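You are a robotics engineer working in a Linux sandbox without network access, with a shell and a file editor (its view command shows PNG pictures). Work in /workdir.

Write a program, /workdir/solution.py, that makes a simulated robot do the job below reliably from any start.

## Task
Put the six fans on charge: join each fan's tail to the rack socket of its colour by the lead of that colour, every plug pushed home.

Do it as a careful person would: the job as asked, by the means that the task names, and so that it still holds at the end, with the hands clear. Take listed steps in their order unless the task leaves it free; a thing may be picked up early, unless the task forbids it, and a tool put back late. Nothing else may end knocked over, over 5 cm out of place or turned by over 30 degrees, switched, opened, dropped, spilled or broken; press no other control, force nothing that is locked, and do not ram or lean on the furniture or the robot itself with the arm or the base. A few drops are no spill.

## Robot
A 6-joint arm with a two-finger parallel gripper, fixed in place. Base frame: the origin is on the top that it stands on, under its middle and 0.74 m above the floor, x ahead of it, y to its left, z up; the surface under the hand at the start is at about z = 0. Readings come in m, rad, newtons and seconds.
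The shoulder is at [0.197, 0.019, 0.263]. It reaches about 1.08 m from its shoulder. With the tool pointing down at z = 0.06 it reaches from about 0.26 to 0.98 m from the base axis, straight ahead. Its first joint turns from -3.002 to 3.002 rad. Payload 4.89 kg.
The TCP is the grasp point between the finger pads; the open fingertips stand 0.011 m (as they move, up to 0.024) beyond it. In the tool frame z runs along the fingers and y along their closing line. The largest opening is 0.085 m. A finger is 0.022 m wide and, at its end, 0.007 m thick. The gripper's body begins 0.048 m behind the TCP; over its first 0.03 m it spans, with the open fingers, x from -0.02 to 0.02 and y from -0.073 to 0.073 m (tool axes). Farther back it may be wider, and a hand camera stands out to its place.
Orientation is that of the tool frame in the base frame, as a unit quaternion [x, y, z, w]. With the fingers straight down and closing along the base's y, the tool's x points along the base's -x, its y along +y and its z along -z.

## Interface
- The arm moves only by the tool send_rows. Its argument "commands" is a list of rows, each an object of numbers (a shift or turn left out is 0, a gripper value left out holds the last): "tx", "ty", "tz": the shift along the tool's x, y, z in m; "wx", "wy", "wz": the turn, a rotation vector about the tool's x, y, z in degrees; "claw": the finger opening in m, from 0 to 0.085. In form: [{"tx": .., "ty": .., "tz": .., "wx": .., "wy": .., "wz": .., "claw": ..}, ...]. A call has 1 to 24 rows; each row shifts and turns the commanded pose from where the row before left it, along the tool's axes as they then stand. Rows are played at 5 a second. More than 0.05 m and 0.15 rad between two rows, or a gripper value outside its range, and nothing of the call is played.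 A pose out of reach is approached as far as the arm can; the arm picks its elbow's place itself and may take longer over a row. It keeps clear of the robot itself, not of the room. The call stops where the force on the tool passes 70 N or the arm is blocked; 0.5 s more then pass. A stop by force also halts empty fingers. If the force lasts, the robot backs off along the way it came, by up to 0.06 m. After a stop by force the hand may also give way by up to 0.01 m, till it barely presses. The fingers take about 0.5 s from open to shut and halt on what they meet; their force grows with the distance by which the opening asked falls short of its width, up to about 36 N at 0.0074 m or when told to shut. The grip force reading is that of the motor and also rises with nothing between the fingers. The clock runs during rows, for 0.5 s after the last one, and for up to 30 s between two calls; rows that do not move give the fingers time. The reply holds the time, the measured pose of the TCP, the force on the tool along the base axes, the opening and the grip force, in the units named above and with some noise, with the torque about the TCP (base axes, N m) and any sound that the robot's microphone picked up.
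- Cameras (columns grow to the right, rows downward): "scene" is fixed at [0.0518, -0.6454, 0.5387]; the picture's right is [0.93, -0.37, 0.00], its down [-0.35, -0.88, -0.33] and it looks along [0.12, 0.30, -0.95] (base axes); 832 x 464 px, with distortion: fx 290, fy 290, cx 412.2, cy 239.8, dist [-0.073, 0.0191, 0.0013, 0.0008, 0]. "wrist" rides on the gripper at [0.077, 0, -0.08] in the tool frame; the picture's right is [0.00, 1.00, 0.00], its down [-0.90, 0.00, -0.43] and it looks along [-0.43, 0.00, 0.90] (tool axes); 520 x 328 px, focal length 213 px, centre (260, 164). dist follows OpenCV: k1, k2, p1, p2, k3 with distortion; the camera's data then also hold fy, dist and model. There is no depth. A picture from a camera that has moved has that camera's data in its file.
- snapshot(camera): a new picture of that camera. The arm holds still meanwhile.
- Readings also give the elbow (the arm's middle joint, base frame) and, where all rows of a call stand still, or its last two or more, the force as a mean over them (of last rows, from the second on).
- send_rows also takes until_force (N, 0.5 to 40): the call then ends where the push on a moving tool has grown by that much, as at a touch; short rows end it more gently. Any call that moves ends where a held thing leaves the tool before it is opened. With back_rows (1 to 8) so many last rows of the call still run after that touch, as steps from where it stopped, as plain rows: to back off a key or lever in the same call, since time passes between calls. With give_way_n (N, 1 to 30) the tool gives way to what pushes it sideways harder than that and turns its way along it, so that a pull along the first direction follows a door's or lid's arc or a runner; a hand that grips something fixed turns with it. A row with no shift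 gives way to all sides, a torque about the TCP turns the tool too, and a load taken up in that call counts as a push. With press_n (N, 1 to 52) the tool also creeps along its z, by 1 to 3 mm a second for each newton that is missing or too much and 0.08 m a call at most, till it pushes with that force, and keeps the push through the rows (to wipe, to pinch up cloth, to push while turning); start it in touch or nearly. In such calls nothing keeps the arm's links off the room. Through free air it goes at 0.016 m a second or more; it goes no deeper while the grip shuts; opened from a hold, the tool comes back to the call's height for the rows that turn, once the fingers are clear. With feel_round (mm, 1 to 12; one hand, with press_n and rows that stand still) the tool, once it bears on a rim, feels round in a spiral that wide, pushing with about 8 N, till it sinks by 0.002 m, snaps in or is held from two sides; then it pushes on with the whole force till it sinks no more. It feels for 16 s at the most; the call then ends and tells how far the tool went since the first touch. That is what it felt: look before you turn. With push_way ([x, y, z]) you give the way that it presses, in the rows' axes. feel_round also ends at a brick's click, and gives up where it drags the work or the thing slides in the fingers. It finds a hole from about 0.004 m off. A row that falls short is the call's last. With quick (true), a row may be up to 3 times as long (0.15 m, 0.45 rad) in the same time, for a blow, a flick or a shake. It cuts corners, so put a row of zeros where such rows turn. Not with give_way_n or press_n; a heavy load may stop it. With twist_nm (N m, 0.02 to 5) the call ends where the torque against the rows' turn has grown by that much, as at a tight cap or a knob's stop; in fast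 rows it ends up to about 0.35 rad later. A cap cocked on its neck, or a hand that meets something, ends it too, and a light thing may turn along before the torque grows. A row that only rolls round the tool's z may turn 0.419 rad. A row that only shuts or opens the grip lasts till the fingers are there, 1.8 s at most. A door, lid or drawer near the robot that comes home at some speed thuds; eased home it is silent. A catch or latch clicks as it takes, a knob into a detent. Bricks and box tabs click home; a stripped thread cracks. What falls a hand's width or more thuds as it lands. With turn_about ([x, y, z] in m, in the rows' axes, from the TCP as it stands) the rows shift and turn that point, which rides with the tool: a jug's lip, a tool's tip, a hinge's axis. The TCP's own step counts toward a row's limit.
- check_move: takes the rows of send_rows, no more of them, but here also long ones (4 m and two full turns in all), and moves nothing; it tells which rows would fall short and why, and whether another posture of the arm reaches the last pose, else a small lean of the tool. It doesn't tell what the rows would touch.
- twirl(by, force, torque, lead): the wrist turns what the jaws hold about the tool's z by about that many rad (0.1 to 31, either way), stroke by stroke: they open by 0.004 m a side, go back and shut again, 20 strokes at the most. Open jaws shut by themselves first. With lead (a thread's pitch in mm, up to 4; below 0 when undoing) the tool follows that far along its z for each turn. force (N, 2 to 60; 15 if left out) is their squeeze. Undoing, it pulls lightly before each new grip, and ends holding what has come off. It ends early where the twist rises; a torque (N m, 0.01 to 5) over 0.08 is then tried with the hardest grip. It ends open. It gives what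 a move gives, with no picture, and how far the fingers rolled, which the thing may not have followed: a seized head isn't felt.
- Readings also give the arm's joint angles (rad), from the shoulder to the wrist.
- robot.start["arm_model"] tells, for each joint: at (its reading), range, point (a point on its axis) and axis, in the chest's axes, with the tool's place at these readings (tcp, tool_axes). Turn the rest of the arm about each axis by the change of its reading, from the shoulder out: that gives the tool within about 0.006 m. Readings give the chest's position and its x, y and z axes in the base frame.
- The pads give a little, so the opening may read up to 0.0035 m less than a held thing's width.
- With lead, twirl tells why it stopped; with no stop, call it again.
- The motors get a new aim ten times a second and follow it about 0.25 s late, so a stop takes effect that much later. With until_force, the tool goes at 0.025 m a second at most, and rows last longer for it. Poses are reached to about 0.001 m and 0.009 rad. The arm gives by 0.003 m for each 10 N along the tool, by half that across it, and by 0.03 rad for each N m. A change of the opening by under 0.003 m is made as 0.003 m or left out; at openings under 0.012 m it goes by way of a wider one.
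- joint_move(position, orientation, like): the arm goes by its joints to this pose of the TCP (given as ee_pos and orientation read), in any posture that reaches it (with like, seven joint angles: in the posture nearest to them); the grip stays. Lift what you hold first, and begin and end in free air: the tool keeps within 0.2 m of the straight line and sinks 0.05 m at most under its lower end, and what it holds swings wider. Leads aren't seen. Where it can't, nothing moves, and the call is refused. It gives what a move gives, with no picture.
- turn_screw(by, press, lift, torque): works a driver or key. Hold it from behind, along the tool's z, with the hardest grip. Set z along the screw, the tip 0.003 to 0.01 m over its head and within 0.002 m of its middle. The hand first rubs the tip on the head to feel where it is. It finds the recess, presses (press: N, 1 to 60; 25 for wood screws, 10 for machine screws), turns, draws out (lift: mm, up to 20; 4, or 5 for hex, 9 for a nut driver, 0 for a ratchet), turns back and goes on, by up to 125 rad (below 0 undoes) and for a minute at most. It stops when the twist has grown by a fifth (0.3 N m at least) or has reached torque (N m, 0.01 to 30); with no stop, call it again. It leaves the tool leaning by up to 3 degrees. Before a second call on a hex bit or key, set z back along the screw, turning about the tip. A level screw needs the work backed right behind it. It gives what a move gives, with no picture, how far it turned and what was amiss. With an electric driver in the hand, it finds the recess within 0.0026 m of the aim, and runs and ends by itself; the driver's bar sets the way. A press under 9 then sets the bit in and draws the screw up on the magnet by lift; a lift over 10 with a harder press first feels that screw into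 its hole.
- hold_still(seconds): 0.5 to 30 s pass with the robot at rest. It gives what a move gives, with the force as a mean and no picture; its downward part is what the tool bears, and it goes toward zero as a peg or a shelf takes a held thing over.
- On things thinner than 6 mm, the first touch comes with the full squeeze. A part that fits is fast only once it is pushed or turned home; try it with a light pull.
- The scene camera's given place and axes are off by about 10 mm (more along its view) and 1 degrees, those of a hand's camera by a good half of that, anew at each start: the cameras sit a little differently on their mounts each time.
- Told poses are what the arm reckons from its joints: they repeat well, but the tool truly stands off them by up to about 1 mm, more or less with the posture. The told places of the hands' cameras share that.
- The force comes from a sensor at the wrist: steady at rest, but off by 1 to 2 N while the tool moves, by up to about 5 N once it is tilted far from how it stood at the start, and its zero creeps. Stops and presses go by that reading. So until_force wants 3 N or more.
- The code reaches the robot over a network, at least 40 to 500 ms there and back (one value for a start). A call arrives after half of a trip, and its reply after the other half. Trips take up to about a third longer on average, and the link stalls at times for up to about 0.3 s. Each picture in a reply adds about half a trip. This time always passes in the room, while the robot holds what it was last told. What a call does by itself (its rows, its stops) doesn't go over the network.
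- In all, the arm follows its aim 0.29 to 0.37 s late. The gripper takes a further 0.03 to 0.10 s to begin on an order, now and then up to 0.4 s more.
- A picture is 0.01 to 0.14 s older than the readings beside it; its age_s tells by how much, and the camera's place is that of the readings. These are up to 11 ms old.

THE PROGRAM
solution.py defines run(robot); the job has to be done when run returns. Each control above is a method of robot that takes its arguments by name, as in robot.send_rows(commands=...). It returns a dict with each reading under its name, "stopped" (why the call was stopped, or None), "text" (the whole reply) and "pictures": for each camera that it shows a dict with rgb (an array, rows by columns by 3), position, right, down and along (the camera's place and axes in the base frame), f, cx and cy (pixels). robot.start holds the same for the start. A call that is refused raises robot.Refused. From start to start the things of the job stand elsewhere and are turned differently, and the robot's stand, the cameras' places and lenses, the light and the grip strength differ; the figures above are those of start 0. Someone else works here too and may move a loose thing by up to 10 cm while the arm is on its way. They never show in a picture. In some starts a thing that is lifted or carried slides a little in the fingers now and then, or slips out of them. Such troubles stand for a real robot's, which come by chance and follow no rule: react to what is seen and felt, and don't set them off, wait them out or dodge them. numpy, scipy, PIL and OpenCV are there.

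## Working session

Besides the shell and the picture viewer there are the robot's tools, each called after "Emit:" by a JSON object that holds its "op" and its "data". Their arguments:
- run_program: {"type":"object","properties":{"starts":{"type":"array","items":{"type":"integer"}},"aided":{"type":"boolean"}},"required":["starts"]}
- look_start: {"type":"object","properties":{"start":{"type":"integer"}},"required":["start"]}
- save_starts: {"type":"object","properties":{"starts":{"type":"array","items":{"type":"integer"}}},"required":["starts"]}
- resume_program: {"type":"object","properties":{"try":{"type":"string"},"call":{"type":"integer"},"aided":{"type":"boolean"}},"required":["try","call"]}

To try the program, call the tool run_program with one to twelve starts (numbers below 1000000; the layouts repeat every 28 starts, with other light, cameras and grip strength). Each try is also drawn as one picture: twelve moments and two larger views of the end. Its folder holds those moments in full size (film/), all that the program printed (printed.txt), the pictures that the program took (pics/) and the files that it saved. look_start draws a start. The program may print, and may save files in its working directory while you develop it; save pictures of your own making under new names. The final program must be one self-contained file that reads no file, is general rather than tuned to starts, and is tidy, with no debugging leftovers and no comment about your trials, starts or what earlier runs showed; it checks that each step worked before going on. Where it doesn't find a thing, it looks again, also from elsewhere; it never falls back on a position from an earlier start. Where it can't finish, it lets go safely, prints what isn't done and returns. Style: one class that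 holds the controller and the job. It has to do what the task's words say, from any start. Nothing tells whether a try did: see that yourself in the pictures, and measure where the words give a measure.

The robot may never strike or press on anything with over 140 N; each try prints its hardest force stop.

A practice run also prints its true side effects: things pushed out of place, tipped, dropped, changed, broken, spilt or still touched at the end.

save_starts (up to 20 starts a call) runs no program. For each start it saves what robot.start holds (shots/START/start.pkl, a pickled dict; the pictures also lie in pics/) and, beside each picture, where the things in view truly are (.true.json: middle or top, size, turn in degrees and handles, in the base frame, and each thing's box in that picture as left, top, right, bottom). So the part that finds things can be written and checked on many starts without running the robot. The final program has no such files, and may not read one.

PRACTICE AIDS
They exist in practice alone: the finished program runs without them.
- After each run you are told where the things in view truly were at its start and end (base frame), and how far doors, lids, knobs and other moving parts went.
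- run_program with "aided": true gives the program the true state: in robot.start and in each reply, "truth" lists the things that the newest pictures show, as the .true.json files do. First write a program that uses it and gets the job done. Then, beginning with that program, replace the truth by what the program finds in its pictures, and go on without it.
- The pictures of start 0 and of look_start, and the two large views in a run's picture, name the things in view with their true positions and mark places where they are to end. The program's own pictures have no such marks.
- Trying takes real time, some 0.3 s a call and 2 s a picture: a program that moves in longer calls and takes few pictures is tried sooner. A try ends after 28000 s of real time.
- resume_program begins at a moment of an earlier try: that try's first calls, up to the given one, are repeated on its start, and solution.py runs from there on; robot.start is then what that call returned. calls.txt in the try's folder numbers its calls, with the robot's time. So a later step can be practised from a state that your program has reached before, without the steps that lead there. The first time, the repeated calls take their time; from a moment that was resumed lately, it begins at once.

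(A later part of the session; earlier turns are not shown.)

Emit:
{"op": "run_program", "data": {"starts": [1300,1311,1323,1330,1341,1357], "aided": true}}

```text
start 1300: the program ran to its end; ended at 848 s after 607 calls; force stops 0; side effects: none; picture: runs/035_start1300/film.png
truly, at the start (base frame, m): white lead middle [0.353, -0.158, 0.002]; small white plug middle [0.402, -0.096, 0.004], turned -57.0 degrees; large white plug middle [0.431, -0.141, 0.005], turned -57.0 degrees; pink lead middle [0.291, -0.021, 0.002]; small pink plug middle [0.342, 0.04, 0.004], turned -59.0 degrees; large pink plug middle [0.369, -0.005, 0.005], turned -58.0 degrees; green lead middle [0.546, -0.289, 0.002]; small green plug middle [0.601, -0.232, 0.004], turned -63.0 degrees; large green plug middle [0.624, -0.28, 0.005], turned -63.0 degrees; blue lead middle [0.476, -0.227, 0.002]; small blue plug middle [0.51, -0.156, 0.004], turned -45.0 degrees; large blue plug middle [0.547, -0.194, 0.005], turned -45.0 degrees; yellow lead middle [0.705, -0.439, 0.002]; small yellow plug middle [0.738, -0.366, 0.004], turned -43.0 degrees; large yellow plug middle [0.776, -0.403, 0.005], turned -43.0 degrees; purple lead middle [0.576, -0.406, 0.002]
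truly, at the end (base frame, m): white lead middle [0.357, -0.026, 0.043]; small white plug middle [0.389, 0.036, 0.061], turned 135.0 degrees; large white plug middle [0.424, -0.002, 0.026], turned 133.0 degrees; pink lead middle [0.43, -0.108, 0.026]; small pink plug middle [0.465, -0.043, 0.06], turned -46.0 degrees; large pink plug middle [0.502, -0.081, 0.026], turned -46.0 degrees; green lead middle [0.507, -0.187, 0.028]; small green plug middle [0.542, -0.121, 0.06], turned -46.0 degrees; large green plug middle [0.579, -0.16, 0.027], turned -45.0 degrees; blue lead middle [0.584, -0.266, 0.028]; small blue plug middle [0.62, -0.2, 0.06], turned -46.0 degrees; large blue plug middle [0.656, -0.238, 0.026], turned -46.0 degrees; yellow lead middle [0.661, -0.344, 0.027]; small yellow plug middle [0.697, -0.278, 0.06], turned -46.0 degrees; large yellow plug middle [0.733, -0.317, 0.026], turned -45.0 degrees; purple lead middle [0.738, -0.424, 0.029]
All six fans are on charge.
home 12 pictures 109 sim 848 real 1217 cpu 60

start 1311: the program ran to its end; ended at 1155 s after 829 calls; force stops 0; side effects: none; picture: runs/035_start1311/film.png
truly, at the start (base frame, m): white lead middle [0.292, 0.422, 0.002]; small white plug middle [0.223, 0.384, 0.004], turned 100.0 degrees; large white plug middle [0.214, 0.436, 0.005], turned 100.0 degrees; pink lead middle [0.298, 0.323, 0.002]; small pink plug middle [0.235, 0.275, 0.004], turned 108.0 degrees; large pink plug middle [0.219, 0.325, 0.005], turned 108.0 degrees; green lead middle [0.267, 0.601, 0.002]; small green plug middle [0.19, 0.582, 0.004], turned 85.0 degrees; large green plug middle [0.195, 0.634, 0.005], turned 85.0 degrees; blue lead middle [0.26, 0.525, 0.002];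 small blue plug middle [0.187, 0.494, 0.004], turned 94.0 degrees; large blue plug middle [0.184, 0.547, 0.005], turned 94.0 degrees; yellow lead middle [0.305, 0.815, 0.002]; small yellow plug middle [0.237, 0.774, 0.004], turned 102.0 degrees; large yellow plug middle [0.227, 0.826, 0.005], turned 102.0 degrees; purple lead middle [0.238, 0.727, 0.002]
truly, at the end (base frame, m): white lead middle [0.181, 0.256, 0.026]; small white plug middle [0.109, 0.234, 0.06], turned 90.0 degrees; large white plug middle [0.111, 0.287, 0.027], turned 90.0 degrees; pink lead middle [0.182, 0.367, 0.029]; small pink plug middle [0.11, 0.344, 0.06], turned 90.0 degrees; large pink plug middle [0.111, 0.397, 0.026], turned 90.0 degrees; green lead middle [0.183, 0.476, 0.029]; small green plug middle [0.111, 0.454, 0.06], turned 90.0 degrees; large green plug middle [0.112, 0.507, 0.026], turned 90.0 degrees; blue lead middle [0.18, 0.584, 0.023]; small blue plug middle [0.111, 0.564, 0.06], turned 90.0 degrees; large blue plug middle [0.112, 0.617, 0.026], turned 90.0 degrees; yellow lead middle [0.154, 0.71, 0.036]; small yellow plug middle [0.112, 0.674, 0.059], turned 89.0 degrees; large yellow plug middle [0.113, 0.727, 0.026], turned -90.0 degrees; purple lead middle [0.185, 0.806, 0.029]
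All six fans are on charge.
home 12 pictures 157 sim 1155 real 1612 cpu 82

start 1323: the program ran to its end; ended at 768 s after 572 calls; force stops 0; side effects: none; picture: runs/035_start1323/film.png
truly, at the start (base frame, m): white lead middle [0.223, 0.364, 0.002]; small white plug middle [0.149, 0.336, 0.004], turned 92.0 degrees; large white plug middle [0.148, 0.389, 0.005], turned 92.0 degrees; pink lead middle [0.31, 0.318, 0.002]; small pink plug middle [0.25, 0.266, 0.004], turned 112.0 degrees; large pink plug middle [0.231, 0.316, 0.005], turned 112.0 degrees; green lead middle [0.224, 0.603, 0.006]; small green plug middle [0.149, 0.576, 0.004], turned 81.0 degrees; large green plug middle [0.158, 0.628, 0.005], turned 81.0 degrees; blue lead middle [0.252, 0.469, 0.002]; small blue plug middle [0.173, 0.459, 0.004], turned 78.0 degrees; large blue plug middle [0.185, 0.511, 0.005], turned 78.0 degrees; yellow lead middle [0.24, 0.813, 0.002]; small yellow plug middle [0.161, 0.809, 0.004], turned 75.0 degrees; large yellow plug middle [0.176, 0.859, 0.005], turned 75.0 degrees; purple lead middle [0.291, 0.654, 0.003]
truly, at the end (base frame, m): white lead middle [0.139, 0.215, 0.065]; small white plug middle [0.094, 0.191, 0.061], turned -91.0 degrees; large white plug middle [0.096, 0.244, 0.026], turned -91.0 degrees; pink lead middle [0.17, 0.322, 0.029]; small pink plug middle [0.097, 0.301, 0.06], turned 89.0 degrees; large pink plug middle [0.099, 0.353, 0.026], turned 89.0 degrees; green lead middle [0.169, 0.443, 0.029]; small green plug middle [0.099, 0.411, 0.06], turned 89.0 degrees; large green plug middle [0.101, 0.463, 0.027], turned 89.0 degrees; blue lead middle [0.173, 0.541, 0.028]; small blue plug middle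 [0.101, 0.52, 0.06], turned 89.0 degrees; large blue plug middle [0.104, 0.574, 0.027], turned 89.0 degrees; yellow lead middle [0.176, 0.651, 0.027]; small yellow plug middle [0.104, 0.63, 0.06], turned 89.0 degrees; large yellow plug middle [0.106, 0.683, 0.027], turned 89.0 degrees; purple lead middle [0.179, 0.762, 0.028]
All six fans are on charge.
home 12 pictures 97 sim 768 real 1133 cpu 59

start 1330: the program ran to its end; ended at 2088 s after 1442 calls; force stops 0; side effects: none; picture: runs/035_start1330/film.png
truly, at the start (base frame, m): white lead middle [0.145, -0.365, 0.002]; small white plug middle [0.222, -0.345, 0.004], turned -95.0 degrees; large white plug middle [0.217, -0.398, 0.005], turned -95.0 degrees; pink lead middle [0.123, -0.287, 0.002]; small pink plug middle [0.197, -0.257, 0.004], turned -88.0 degrees; large pink plug middle [0.198, -0.31, 0.005], turned -88.0 degrees; green lead middle [0.143, -0.603, 0.002]; small green plug middle [0.211, -0.561, 0.004], turned -77.0 degrees; large green plug middle [0.222, -0.612, 0.005], turned -77.0 degrees; blue lead middle [0.139, -0.471, 0.002]; small blue plug middle [0.215, -0.45, 0.004], turned -94.0 degrees; large blue plug middle [0.211, -0.503, 0.005], turned -94.0 degrees; yellow lead middle [0.172, -0.822, 0.002]; small yellow plug middle [0.251, -0.835, 0.004], turned -118.0 degrees; large yellow plug middle [0.225, -0.881, 0.005], turned -118.0 degrees; purple lead middle [0.179, -0.722, 0.002]
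truly, at the end (base frame, m): white lead middle [0.216, -0.295, 0.028]; small white plug middle [0.287, -0.272, 0.06], turned -90.0 degrees; large white plug middle [0.288, -0.325, 0.026], turned -89.0 degrees; pink lead middle [0.218, -0.406, 0.028]; small pink plug middle [0.29, -0.382, 0.06], turned -89.0 degrees; large pink plug middle [0.29, -0.435, 0.027], turned -89.0 degrees; green lead middle [0.198, -0.539, 0.012]; small green plug middle [0.234, -0.493, 0.011], turned -77.0 degrees; large green plug middle [0.293, -0.545, 0.027], turned -88.0 degrees; blue lead middle [0.114, -0.708, 0.01]; small blue plug middle [0.204, -0.684, 0.007], turned -104.0 degrees; large blue plug middle [0.15, -0.739, 0.014], turned -76.0 degrees; yellow lead middle [0.23, -0.737, 0.021]; small yellow plug middle [0.298, -0.712, 0.06], turned -89.0 degrees; large yellow plug middle [0.298, -0.765, 0.026], turned -88.0 degrees; purple lead middle [0.23, -0.845, 0.026]
Not done. These plugs are not home: small green, large blue, small blue
home 9 pictures 268 sim 2088 real 2443 cpu 143

start 1341: the program ran to its end; ended at 963 s after 658 calls; force stops 0; side effects: none; picture: runs/035_start1341/film.png
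truly, at the start (base frame, m): white lead middle [0.143, -0.397, 0.002]; small white plug middle [0.216, -0.366, 0.004], turned -86.0 degrees; large white plug middle [0.219, -0.419, 0.005], turned -86.0 degrees; pink lead middle [0.078, -0.298, 0.002]; small pink plug middle [0.156, -0.281, 0.004], turned -97.0 degrees; large pink plug middle [0.149, -0.334, 0.005], turned -97.0 degrees; green lead middle [0.183, -0.608, 0.002]; small green plug middle [0.261, -0.593, 0.004], turned -98.0 degrees; large green plug middle [0.253, -0.645, 0.005], turned -98.0 degrees; blue lead middle [0.146, -0.493, 0.002]; small blue plug middle [0.217, -0.459, 0.004], turned -83.0 degrees; large blue plug middle [0.223, -0.512, 0.005], turned -83.0 degrees; yellow lead middle [0.115, -0.817, 0.002]; small yellow plug middle [0.178, -0.769, 0.004], turned -72.0 degrees; large yellow plug middle [0.194, -0.819, 0.005], turned -72.0 degrees; purple lead middle [0.198, -0.685, 0.002]
truly, at the end (base frame, m): white lead middle [0.125, -0.268, 0.009]; small white plug middle [0.172, -0.313, 0.006], turned -153.0 degrees; large white plug middle [0.195, -0.285, 0.007], turned -86.0 degrees; pink lead middle [0.081, -0.308, 0.002]; small pink plug middle [0.157, -0.281, 0.004], turned -92.0 degrees; large pink plug middle [0.154, -0.339, 0.005], turned -92.0 degrees; green lead middle [0.06, -0.319, 0.004]; small green plug middle [0.12, -0.266, 0.005], turned -68.0 degrees; large green plug middle [0.138, -0.316, 0.005], turned -65.0 degrees; blue lead middle [0.054, -0.319, 0.008]; small blue plug middle [0.121, -0.346, 0.007], turned -125.0 degrees; large blue plug middle [0.118, -0.304, 0.007], turned -64.0 degrees; yellow lead middle [0.15, -0.664, 0.005]; small yellow plug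 middle [0.192, -0.722, 0.008], turned -166.0 degrees; large yellow plug middle [0.171, -0.737, 0.005], turned -143.0 degrees; purple lead middle [0.176, -0.865, 0.003]
Traceback (most recent call last):
  File "solution.py", line 1396, in run
    try: d.run()
         ~~~~~^^
  File "solution.py", line 1275, in run
    checked = self.work()
  File "solution.py", line 1262, in work
    step, plug = self.next_step()
                 ~~~~~~~~~~~~~~^^
  File "solution.py", line 1324, in next_step
    if sum(self.setbacks.values())>24: raise KeyError('too many setbacks')
                                       ^^^^^^^^^^^^^^^^^^^^^^^^^^^^^^^^^^^
KeyError: 'too many setbacks'

home 0 pictures 124 sim 963 real 1200 cpu 208

start 1357: the program ran to its end; ended at 618 s after 448 calls; force stops 0; side effects: none; picture: runs/035_start1357/film.png
truly, at the start (base frame, m): white lead middle [0.7, -0.11, 0.003]; small white plug middle [0.719, -0.187, 0.004], turned 175.0 degrees; large white plug middle [0.667, -0.181, 0.005], turned 174.0 degrees; pink lead middle [0.82, -0.183, 0.002]; small pink plug middle [0.832, -0.261, 0.004], turned 170.0 degrees; large pink plug middle [0.78, -0.251, 0.005], turned 170.0 degrees; green lead middle [0.508, -0.155, 0.002]; small green plug middle [0.511, -0.234, 0.004], turned 163.0 degrees; large green plug middle [0.46, -0.218, 0.005], turned 163.0 degrees; blue lead middle [0.653, -0.188, 0.002]; small blue plug middle [0.682, -0.262, 0.004], turned -178.0 degrees; large blue plug middle [0.629, -0.264, 0.005], turned -178.0 degrees; yellow lead middle [0.306, -0.091, 0.003]; small yellow plug middle [0.338, -0.164, 0.005], turned -176.0 degrees; large yellow plug middle [0.284, -0.167, 0.005], turned -175.0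 degrees; purple lead middle [0.332, -0.147, 0.002]
truly, at the end (base frame, m): white lead middle [0.805, -0.218, 0.029]; small white plug middle [0.829, -0.29, 0.06], turned -179.0 degrees; large white plug middle [0.776, -0.29, 0.026], turned -179.0 degrees; pink lead middle [0.696, -0.221, 0.027]; small pink plug middle [0.719, -0.292, 0.06], turned -179.0 degrees; large pink plug middle [0.666, -0.292, 0.026], turned -179.0 degrees; green lead middle [0.586, -0.222, 0.028]; small green plug middle [0.609, -0.294, 0.06], turned -179.0 degrees; large green plug middle [0.556, -0.293, 0.027], turned -178.0 degrees; blue lead middle [0.476, -0.224, 0.028]; small blue plug middle [0.5, -0.295, 0.06], turned -180.0 degrees; large blue plug middle [0.446, -0.295, 0.026], turned -179.0 degrees; yellow lead middle [0.367, -0.227, 0.026]; small yellow plug middle [0.389, -0.297, 0.062], turned -179.0 degrees; large yellow plug middle [0.336, -0.297, 0.026], turned -179.0 degrees; purple lead middle [0.255, -0.226, 0.029]
All six fans are on charge.
home 12 pictures 94 sim 618 real 871 cpu 53
```

```bash
cd /workdir; ls; ls dev src; wc -l src/*; python3 dev/s.py 035 | tail -80 | cut -c1-220
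```

```text
__pycache__
dev
pics
runs
shots
solution.py
src
start0
dev:
a.png
b.png
base.py
bench.py
build.sh
cand.py
col.py
col2.py
cs.py
edit.py
grid.py
h.py
h2.py
hole.py
holes0.py
holes1.py
lab.py
last.sh
lay.py
lay2.py
lay3.py
lay4.py
lib.py
m_s0.png
m_s18.png
m_s27.png
m_s9.png
m_w0.png
m_w18.png
m_w27.png
m_w9.png
mont.py
mover.py
p1.py
p2.py
pit.py
rect.py
roll.py
s.py
src_028
src_030
t0.py
t_collect.py
t_dev.py
t_drop.py
t_flip.py
t_flip2.py
t_flip3.py
t_reach.py
t_reach2.py
t_reach3.py
t_res.py
t_white.py
u.py
unaided.py
v.py

src:
a_head.py
b_motion.py
c_rack.py
d_sight.py
e_hands.py
f_job.py
z_run.py
  123 src/a_head.py
  247 src/b_motion.py
  167 src/c_rack.py
  214 src/d_sight.py
  218 src/e_hands.py
  316 src/f_job.py
    4 src/z_run.py
 1289 total
 160 DROP large blue [-100.9, 99.0, 61.3]
 163 SETBACK the large blue plug slipped out of the fingers
 172 STEP v27 lay_aside large purple awk 0.17 covered  loose
 192 DROP large purple [-164.1, -83.1, 299.9]
 194   heard thud [0.6, 0.3, 0.5] [-164.5, -82.5, 299.5]
 198 SETBACK the large purple plug slipped out of the fingers
 206 STEP v31 lay_aside large green awk 0.00 covered  loose 
 227 DROP large green [-107.7, 212.5, 299.9]
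 228   heard thud [0.5, -0.4, 0.1] [-108.1, 212.3, 300.1]
 232 SETBACK the large green plug slipped out of the fingers
 282 STEP v39 connect large purple awk 0.70 covered {'blue'} loose 10 home 2
 329  JIGGLE purple large 7.2
 333  jiggled True 8.4
 434 STEP v55 connect large blue awk 1.90 covered {'blue'} loose 6 home 6
 450 DROP large blue [-99.7, 98.8, 245.0]
 451   heard thud [0.9, -0.2, 0.2] [-99.7, 98.8, 244.6]
 453 SETBACK the large blue plug slipped out of the fingers
 469 STEP v61 lay_aside small green awk 0.00 covered  loose 
 474  seen v62 [-162.7, 166.7, 4.6] 91 flat roll 0 cost 0.10 TRUE [-163.9, 166.8, 6.6] 90 81
 589 STEP v73 lay_aside small blue awk 1.00 covered  loose 4 home 8
 594  seen v74 [-162.3, 103.9, 6.5] 92 flat roll 17 cost 0.25 TRUE [-154.7, 93.6, 3.6] 52 90
 606 SETBACK a finger came down on something
 622 STEP v76 connect large blue awk 3.40 covered  loose 4 home 8
 627 SETBACK the large blue plug is not where it was expected
 638 STEP v79 lay_aside small blue awk 1.70 covered  loose 4 home 8
 643  seen v80 [-162.5, 103.7, 6.7] 92 flat roll 15 cost 0.27 TRUE [-154.7, 93.6, 3.6] 52 90
 655 SETBACK a finger came down on something
   insp [-1.0, -0.5, -0.9, -0.6, -0.7, -0.7, -1.4, -0.7, -1.1, -1.3, -1.1, -0.8, -0.8, -0.8, -0.9, -0.4, -0.6, -0.8, -0.9, -0.5, -0.5, -0.6, -1.0, -0.6, -0.8, -1.0, -0.8, -1.1, -0.8, -0.8, -0.8, -1.1, -0.6, -0.7, -1.0, -
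== 035_start1341 home 0 pictures 124 sim 963 real 1200 cpu 208 | aside 18 folds 12 impass 32 lag 3
  32 STEP v11 lay_aside large white awk 0.00 covered  loose 
  39 SETBACK the large white plug is not where it was expected
  48 STEP v14 lay_aside small blue awk 1.00 covered  loose 10 home 0
  56 SETBACK the small blue plug is not where it was expected
  64 STEP v17 lay_aside large green awk 1.00 covered  loose 12 home 0
  71 SETBACK the large green plug is not where it was expected
  80 STEP v20 lay_aside large blue awk 1.00 covered  loose 10 home 0
  87 SETBACK the large blue plug is not where it was expected
  97 STEP v23 lay_aside large yellow awk 1.06 covered {'blue'} loose 10 home 0
 104 SETBACK the large yellow plug is not where it was expected
 112 STEP v26 lay_aside large purple awk 1.00 covered  loose 11 home 0
 120 SETBACK the large purple plug is not where it was expected
 129 STEP v29 lay_aside small white awk 1.00 covered {'blue'} loose 11 home 0
 136 SETBACK the small white plug is not where it was expected
 145 STEP v32 lay_aside small yellow awk 1.07 covered {'blue'} loose 10 home 0
 152 SETBACK the small yellow plug is not where it was expected
 160 STEP v35 lay_aside small green awk 1.00 covered  loose 11 home 0
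 167 SETBACK the small green plug is not where it was expected
 176 STEP v38 lay_aside small pink awk 1.07 covered {'blue'} loose 11 home 0
 184 SETBACK the small pink plug is not where it was expected
 192 STEP v41 lay_aside large white awk 1.70 covered {'blue'} loose 10 home 0
 200  seen v42 [-100.2, 167.7, 4.5] 4 flat roll 0 cost 0.54 TRUE [-99.7, 168.7, 4.2] 4 90
 230 STEP v45 lay_aside large yellow awk 1.81 covered {'blue'} loose 10 home 0
 237  seen v46 [-126.1, -232.4, 5.1] 18 flat roll 0 cost 0.44 TRUE [-125.6, -231.2, 4.2] 18 90
 246 DROP large yellow [-131.1, -233.6, 42.7]
 249 SETBACK the large yellow plug slipped out of the fingers
 258 STEP v49 lay_aside large green awk 1.70 covered {'blue'} loose 11 home 0
   insp []
== 035_start1357 home 12 pictures 94 sim 618 real 871 cpu 53 | aside 3 folds 0 impass 0 lag 1
  50 STEP v19 lay_aside large green awk 0.00 covered {'purpl
  75 DROP large green [-238.3, -40.2, 83.3]
  78 SETBACK the large green plug slipped out of the fingers
 128 STEP v28 connect large white awk 0.78 covered  loose 12 home 0
 230 STEP v39 connect small blue awk 0.00 covered  loose 10 
 239 DROP small blue [-79.9, 2.7, 42.5]
 243 SETBACK the small blue plug slipped out of the fingers
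 251 STEP v43 connect small blue awk 0.70 covered {'purple'} loose 9 home 3
 343 STEP v56 connect large green awk 0.70 covered  loose 6 home 6
 378 STEP v59 connect small green awk 0.00 covered  loose 6 
 387 DROP small green [-78.5, 114.1, 42.4]
 391 SETBACK the small green plug slipped out of the fingers
 399 STEP v63 connect small green awk 0.70 covered  loose 5 home 7
 461 STEP v72 connect large purple awk 0.00 covered  loose 4
 474 DROP large purple [-91.1, -165.0, 61.3]
 477 SETBACK the large purple plug slipped out of the fingers
 486 STEP v76 connect large purple awk 0.70 covered  loose 4 home 8
 581 STEP v87 connect small yellow awk 0.00 covered  loose 2
 582  seen v88 [-71.1, -107.1, 4.5] 9 flat roll -7 cost 0.08 TRUE [-72.7, -107.2, 7.1] 11 79
 596  JIGGLE yellow small 3.7
 602  jiggled True 7.9
   insp [-0.4, -0.7, -0.1, -0.1, -1.1, -0.6, -1.0, -1.0, -0.9, -0.9, -0.6, -0.4]
```

```bash
cd /workdir; cat src/a_head.py src/b_motion.py
```

```text
"""Puts six fans on charge: each lead's large plug goes into the rack socket of its
colour and its small plug into the tail of the fan of that colour.

Lengths are in m and angles in rad. The rack frame has its origin on the table under
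the middle of the row of sockets, x into the rack's face, y to the left and z up.
"""
from collections import Counter
from itertools import product
from types import SimpleNamespace

import cv2
import numpy as np
from scipy.ndimage import gaussian_filter1d
from scipy.optimize import least_squares
from scipy.spatial.transform import Rotation

COLOURS = ("white", "pink", "green", "blue", "yellow", "purple")
UP = np.array([0.0, 0.0, 1.0])

# The rack, in its own frame: a socket and a fan's port for each colour, left to right.
HOLES = {(colour, kind): np.array([0.0, 0.275 - 0.110 * i + aside, height])
         for i, colour in enumerate(COLOURS)
         for kind, aside, height in (("large", 0.0, 0.026), ("small", 0.053, 0.060))}
FAN_TOP = 0.074

# The plugs: half the body's length, width and thickness, and the metal tip's length.
BODY = {"large": np.array([0.0145, 0.0090, 0.0045]), "small": np.array([0.0125, 0.0065, 0.0040])}
TIP = {"large": 0.010, "small": 0.007}
OPENING = {kind: 2 * half[1] + 0.012 for kind, half in BODY.items()}    # of the fingers, to take one
OTHER_END = {"large": "small", "small": "large"}
ROUNDING = 0.0015
# Where to try a plug that meets its hole's rim: (left, up) from the hole's middle.
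OFFSETS = np.array([(0, 0), (0, 2), (0, -2), (2, 0), (-2, 0), (0, 4), (0, -4)]) * 0.001
# How the hand goes round, (left, up), while it jiggles a plug that sticks in its hole.
JIGGLE = np.array([(0, 0), (0, 4), (0, -4), (2.5, 1), (-2.5, 1)]) * 0.001
# What a plug looks like from above: zones (back, front, inner, outer) and their weights.
PLUG_PATTERN = ((-0.012, 0.012, 0.0, 0.0045, 1.0), (-0.030, -0.016, 0.0, 0.0015, 0.35),
                (-0.028, -0.018, 0.005, 0.010, -0.2), (-0.010, 0.010, 0.012, 0.015, -0.2),
                (0.017, 0.031, 0.0, 0.005, -0.15))
GOOD_FIT, WORST_FIT = 0.4, 0.9     # costs of a plug's fit to a picture
CORNERS = np.array([(x, y, z) for x in (-1, 1) for y in (-1, 1) for z in (-1, 1)], float)

# How each colour's tint, log(red / green) + i log(blue / green), differs from the table's.
TINTS = {"white": 0.19 - 0.12j, "pink": 0.45 - 0.04j, "green": -0.23 - 0.38j,
         "blue": -0.18 + 0.15j, "yellow": 0.21 - 0.68j, "purple": 0.40 + 0.25j}
DEPTHS = {"white": (0.6, 1.1), "blue": (0.0, 1.5)}    # the range of a tint's strength, where it is unusual
BURNT = np.log(255.0)               # the level from which a channel is overexposed
TABLE, OTHER, UNSEEN = 6, 7, 8      # labels besides the colours' numbers

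# The map of the table in front of the rack.
CELL = 0.001
MAP = np.stack([*np.meshgrid(np.arange(-0.48, 0.0, CELL), np.arange(-0.56, 0.56, CELL),
                             indexing="ij"), np.full((480, 1120), 0.004)], -1)

# The arm and its hand.
FIRST_JOINT = np.array([0.06, 0.0, 0.263])
WRIST_BEHIND, WRIST_ASIDE, WRIST_LINK = 0.242, 0.133, 0.100
UPPER_ARM, FOREARM = 0.425, 0.392
SPAN = (0.160, 0.807)      # from the shoulder to the first wrist joint
FOREARM_DIP = 0.45         # the least that the forearm must slope while the wrist is folded
ROLL_RANGE = 3.02          # of the last joint, either way
CAMERA = np.array([0.077, 0.0, -0.080])
CAMERA_AXES = Rotation.from_euler("zy", (np.pi / 2, -0.4452)).as_matrix()    # right, down, along
FINGERTIP = 0.0233         # beyond the TCP, when nearly shut
FINGER_WIDTH = 0.022
LEAST_GAP = 0.001          # between fingers that hold anything
GRIP_BACK = 0.005          # the fingers take a plug this far behind its body's middle
LEVEL_GRIP = np.diag([-1.0, 1.0, -1.0])    # a held plug's axes in the tool frame
CLEAR = 0.118              # TCP height at which the fingers pass over everything


def turn(vector):
    return Rotation.from_rotvec(vector).as_matrix()


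def wrap(angle):
    return (angle + np.pi) % (2 * np.pi) - np.pi


def grown(mask, pixels):
    return cv2.dilate(mask.astype(np.uint8), np.ones((2 * pixels + 1, 2 * pixels + 1))) > 0


def heading(yaw):
    return np.array([np.cos(yaw), np.sin(yaw), 0.0])


def tool_axes(yaw, lean=0.0):
    """Fingers down, camera looking towards yaw; lean tips the fingers that way."""
    left = heading(yaw + np.pi / 2)
    along = heading(yaw) * np.sin(lean) - UP * np.cos(lean)
    return np.column_stack([np.cross(left, along), left, along])


def yaw_of(axes):
    return np.arctan2(-axes[0, 1], axes[1, 1])


class Trouble(Exception):
    """A step that did not work."""


class FanCharger:
    """The controller and the job."""

    def __init__(self, robot):
        self.robot = robot
        self.reading = robot.start
        self.aim, self.aim_axes = self.measured()
        self.mount = np.zeros(6)
        self.origin, self.yaw = np.zeros(3), 0.0
        self.holes = {key: place.copy() for key, place in HOLES.items()}
        self.table_tint = -0.19 + 0.15j
        self.home = set()              # (colour, kind) of the plugs that are pushed home
        self.setbacks = Counter()      # failed steps, by (colour, kind)
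        self.shifts = Counter()        # how often each lead has been laid aside
        self.doubts = Counter()        # how often each plug that was home has not looked so
        self.held = None               # the plug in the fingers, with its pose in the tool frame
        self.snapped = False           # whether the plug that is being pushed has snapped home
        self.shaken = False            # whether a plug that was home may have come out
        self.ways = {}                 # by colour: the posture and the place for landing its lead
        self.chart, self.loose, self.covered = None, {}, set()

    # ------------------------------------------------------------------ motion

    def measured(self):
        return (np.array(self.reading["ee_pos"], float),
                Rotation.from_quat(self.reading["orientation"]).as_matrix())

    def to_base(self, point):
        return self.origin + np.asarray(point, float) @ turn(UP * self.yaw).T

    def to_rack(self, point):
        return (np.asarray(point, float) - self.origin) @ turn(UP * self.yaw)

    def pose(self, point, yaw=0.0, lean=0.0):
        """A pose of the tool in the base frame, from its place in the rack frame."""
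        return self.to_base(point), tool_axes(self.yaw + yaw, lean)

    @property
    def folded(self):
        """Whether the wrist is folded back under the forearm, as it must be near the foot."""
        return self.reading["joint angles"][5] < 0

    def within_reach(self, position, axes, folded=None, berth=0.0):
        """The position, moved towards or away from the arm's foot until it is in reach.

        berth: how much farther than needed the hand keeps from the foot while it is high up.
        """
        wrist = position - WRIST_BEHIND * axes[:, 2] - FIRST_JOINT
        if self.folded if folded is None else folded:
            elbow = wrist[2] + FOREARM * np.sin(FOREARM_DIP)
            far = np.hypot(np.sqrt(max(UPPER_ARM ** 2 - elbow ** 2, 0.0)) + FOREARM * np.cos(FOREARM_DIP)
                           - WRIST_LINK, WRIST_ASIDE)
            near = np.interp(position[2], (0.10, 0.15), (0.188, 0.235))
        else:
            near, far = (np.hypot(np.sqrt(max(span ** 2 - wrist[2] ** 2, 0.11 ** 2)) + WRIST_LINK,
                                  WRIST_ASIDE) for span in SPAN)
        near += berth * np.clip((position[2] - CLEAR - 0.01) / 0.05, 0.0, 1.0)
        radius = np.hypot(*wrist[:2])
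        outward = np.array([wrist[0], wrist[1], 0.0]) / radius
        return position + outward * (np.clip(radius, near, far) - radius)

    def roll_joint(self, position, axes, folded=None):
        """The last joint's angle at a pose with the fingers roughly down."""
        wrist = position - WRIST_BEHIND * axes[:, 2] - FIRST_JOINT
        aside = np.arcsin(min(1.0, WRIST_ASIDE / np.hypot(*wrist[:2])))
        return wrap(np.arctan2(wrist[1], wrist[0]) - aside - yaw_of(axes)
                    + np.pi * (self.folded if folded is None else folded))

    def within_roll(self, position, axes):
        """The axes, turned about the vertical as far as the last joint's range demands."""
        roll = self.roll_joint(position, axes)
        return turn(UP * (roll - np.clip(roll, 0.03 - ROLL_RANGE, ROLL_RANGE - 0.03))) @ axes

    def can_take(self, pose, folded, margin=0.0):
        """Whether the arm, in this posture, can take the pose and roll on by the margin."""
        return (np.linalg.norm(self.within_reach(*pose, folded) - pose[0]) < 1e-4
                and abs(self.roll_joint(*pose, folded)) < ROLL_RANGE - margin)

    def stretched(self, pose, pivot):
        """The pose, tipped outwards about a point of the tool if it is a little too far."""
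        position, axes = pose
        outward = np.r_[(position - FIRST_JOINT)[:2], 0.0]
        outward /= np.linalg.norm(outward)
        excess = (position - self.within_reach(position, axes, False)) @ outward
        tipped = turn(np.cross(outward, UP) * np.clip(excess / WRIST_BEHIND, 0.0, 0.16)) @ axes
        return position + (axes - tipped) @ pivot, tipped

    def rows_to(self, poses):
        """One row for each pose, starting from the present aim."""
        rows, position, axes = [], self.aim, self.aim_axes
        for next_position, next_axes in poses:
            shift = axes.T @ (next_position - position)
            twist = np.degrees(Rotation.from_matrix(axes.T @ next_axes).as_rotvec())
            rows.append(dict(zip(("tx", "ty", "tz", "wx", "wy", "wz"),
                                 map(float, np.r_[shift, twist]))))
            position, axes = next_position, next_axes
        return rows

    def path(self, goals, step=0.04, exact=False, berth=0.0):
        """Short steps through the goals, turning the way round that the wrist allows."""
        poses, (position, axes) = [], (self.aim, self.aim_axes)
        for goal, goal_axes in goals:
            if not exact:
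                goal = self.within_reach(goal, goal_axes, berth=berth)
                goal_axes = self.within_roll(goal, goal_axes)
            swing = wrap(yaw_of(goal_axes) - yaw_of(axes))
            rolled = self.roll_joint(goal, goal_axes) - self.roll_joint(position, axes)
            if abs(rolled) > 1.0 and abs(rolled + swing) > np.pi:
                swing -= 2 * np.pi * np.sign(swing)
            tilt = Rotation.from_matrix(axes.T @ turn(-UP * swing) @ goal_axes).as_rotvec()
            count = int(np.ceil(max(np.linalg.norm(goal - position) / step, 1,
                                    (abs(swing) + np.linalg.norm(tilt)) / min(0.14, 4 * step + 0.03))))
            for part in np.arange(1, count + 1) / count:
                between = position + part * (goal - position)
                between_axes = turn(UP * swing * part) @ axes @ turn(tilt * part)
                if not exact:
                    between = self.within_reach(between, between_axes, berth=berth)
                    between_axes = self.within_roll(between, between_axes)
                poses.append((between, between_axes))
            position, axes = poses[-1]
        evened, last = [], (self.aim, self.aim_axes)
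        for position, axes in poses:
            twist = Rotation.from_matrix(last[1].T @ axes).as_rotvec()
            count = int(max(np.linalg.norm(position - last[0]) / 0.049, np.linalg.norm(twist) / 0.148)) + 1
            evened += [(last[0] + part * (position - last[0]), last[1] @ turn(part * twist))
                       for part in np.arange(1, count + 1) / count]
            last = position, axes
        return evened

    def passable(self, poses):
        """Whether the arm can go through the poses without meeting its own stand."""
        some = poses[::-(len(poses) // 24 + 1)][::-1]
        return not self.robot.check_move(commands=self.rows_to(some)).get("would fall short")

    def move(self, *goals, claw=None, step=0.04, rest=0, exact=False, **options):
        """Moves through the goals; tells whether the tool got there unhindered."""
        poses = self.path(goals, step, exact)
        if not exact and any(position[2] > CLEAR + 0.02 for position, _ in poses):
            wider = (self.path(goals, step, exact, berth) for berth in (0.0, 0.05, 0.10, 0.15, 0.20))
            poses = next(filter(self.passable, wider), poses)
        poses += [poses[-1] if poses else (self.aim, self.aim_axes)] * rest
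        for first in range(0, len(poses), 24):
            batch = poses[first:first + 24]
            rows = self.rows_to(batch)
            if claw is not None:
                rows[0]["claw"] = float(claw)
            self.take_in(self.robot.send_rows(commands=rows, **options))
            if not self.follow(batch):
                return False
        return True

    def follow(self, poses):
        """Keeps the aim in step with the robot's after a call; False if it ended early."""
        position, axes = self.measured()
        start, (self.aim, self.aim_axes) = self.aim, poses[-1]

        def lag():
            return position - self.aim, Rotation.from_matrix(self.aim_axes.T @ axes).as_rotvec()

        off, twist = lag()
        if self.reading["stopped"]:
            way = self.aim - start
            straight = np.linalg.norm(twist) < 0.06 and np.linalg.norm(way) > 1e-4
            along = start + way * ((position - start) @ way) / (way @ way) if straight else position
            if straight and np.linalg.norm(along - position) < 0.004:
                self.aim = along
            else:
                self.aim, self.aim_axes = position, axes
            return False
        if np.linalg.norm(self.reading["contact_force"]) > 4.0:
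            return True
        if np.linalg.norm(off) > 0.002 or np.linalg.norm(twist) > 0.02:
            self.take_in(self.robot.hold_still(seconds=0.7))
            position, axes = self.measured()
            off, twist = lag()
        trust = 1.0 if np.linalg.norm(off) > 0.002 or np.linalg.norm(twist) > 0.02 else 0.3
        self.aim, self.aim_axes = self.aim + trust * off, self.aim_axes @ turn(trust * twist)
        return np.linalg.norm(off) < 0.008 and np.linalg.norm(twist) < 0.05

    def take_in(self, reading):
        """Keeps a reply, and notes the sounds of plugs going home and coming out."""
        self.reading, heard = reading, str(reading.get("heard", ""))
        self.snapped |= "snap" in heard
        self.shaken |= "pop" in heard

    def grip(self, opening):
        self.move(claw=opening, rest=2)
        return self.reading["finger_gap"]

    def fold(self, folded):
        """Folds the wrist back or out again, in free air over the table."""
        for radius, x in ((0.41, -0.12), (0.41, 0.0), (0.44, -0.06), (0.37, -0.06), (0.41, -0.22)):
            if folded == self.folded:
                return
            way = (self.to_base((x, 0.0, 0.0)) - FIRST_JOINT) * (1, 1, 0)
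            place = FIRST_JOINT * (1, 1, 0) + radius * way / np.linalg.norm(way) + 0.22 * UP
            roll = np.copysign(np.pi / 2, self.roll_joint(self.aim, self.aim_axes))
            axes = tool_axes(self.roll_joint(place, tool_axes(0.0)) - roll)
            self.travel((place, axes))
            like = np.array(self.reading["joint angles"], float)
            like[4:] = like[4] + (-np.pi if folded else np.pi), -like[5], -roll
            try:
                self.take_in(self.robot.joint_move(position=place.tolist(), like=like.tolist(),
                                                   orientation=Rotation.from_matrix(axes).as_quat().tolist()))
            except self.robot.Refused:
                continue
            self.aim, self.aim_axes = self.measured()
        if folded != self.folded:
            raise Trouble("the wrist did not fold")

    def travel(self, goal, **options):
        """Goes to a pose in free air, rising first and sinking last."""
        height = max(CLEAR, min(self.aim[2], goal[0][2]))
        goals = [goal]
        if goal[0][2] < height - 0.002:
            goals.insert(0, (np.r_[goal[0][:2], height], goal[1]))
        if self.aim[2] < height - 0.002:
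            goals.insert(0, (np.r_[self.aim[:2], height], self.aim_axes))
        return self.move(*goals, **options)

    # ----------------------------------------------------------------- cameras

    def as_view(self, picture, on_hand):
        return SimpleNamespace(
            rgb=picture["rgb"], position=np.array(picture["position"], float),
            axes=np.column_stack([picture["right"], picture["down"], picture["along"]]),
            focal=np.array([picture["f"], picture.get("fy", picture["f"])]),
            centre=np.array([picture["cx"], picture["cy"]]) - 0.5,
            dist=picture.get("dist"), on_hand=on_hand, gap=self.reading["finger_gap"], seen=None)

    def look(self, camera="wrist"):
        return self.as_view(self.robot.snapshot(camera=camera)["pictures"][camera],
                            camera == "wrist")

    def eye(self, view):
        """A view's true place and axes, with the hand camera's mounting error taken out."""
        if not view.on_hand:
            return view.position, view.axes
        return view.position + view.axes @ self.mount[:3], view.axes @ turn(self.mount[3:])

    def project(self, view, points):
        """Pixels of points given in the base frame; far outside for those out of view."""
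        position, axes = self.eye(view)
        local = (points - position) @ axes
        flat = local[..., :2] / np.maximum(local[..., 2:], 1e-3)
        if view.dist is not None:
            k1, k2, p1, p2, k3 = view.dist
            x, y = flat[..., 0], flat[..., 1]
            r2 = np.minimum(x * x + y * y, 3.5)
            radial = 1 + r2 * (k1 + r2 * (k2 + r2 * k3))
            flat = np.stack([x * radial + 2 * p1 * x * y + p2 * (r2 + 2 * x * x),
                             y * radial + 2 * p2 * x * y + p1 * (r2 + 2 * y * y)], -1)
        return np.where(local[..., 2:] > 0.01, flat * view.focal + view.centre, -1e4)

    def cast(self, view, pixels, height):
        """The points of the rack frame, at this height, that a hand camera view's pixels show."""
        position, axes = self.eye(view)
        flat = (pixels - view.centre) / view.focal
        rays = flat @ axes[:, :2].T + axes[:, 2]
        drop = self.origin[2] + height - position[2]
        return self.to_rack(position + rays * drop / np.minimum(rays[..., 2:], -0.05))

    def sample(self, view, image, points, outside=0, mode=cv2.INTER_LINEAR):
        """An image of this view, read off at a grid of points in the base frame."""
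        pixels = np.clip(self.project(view, points), -1e4, 1e4).astype(np.float32)
        return cv2.remap(image, pixels[..., 0], pixels[..., 1], mode,
                         borderMode=cv2.BORDER_CONSTANT, borderValue=outside)
```

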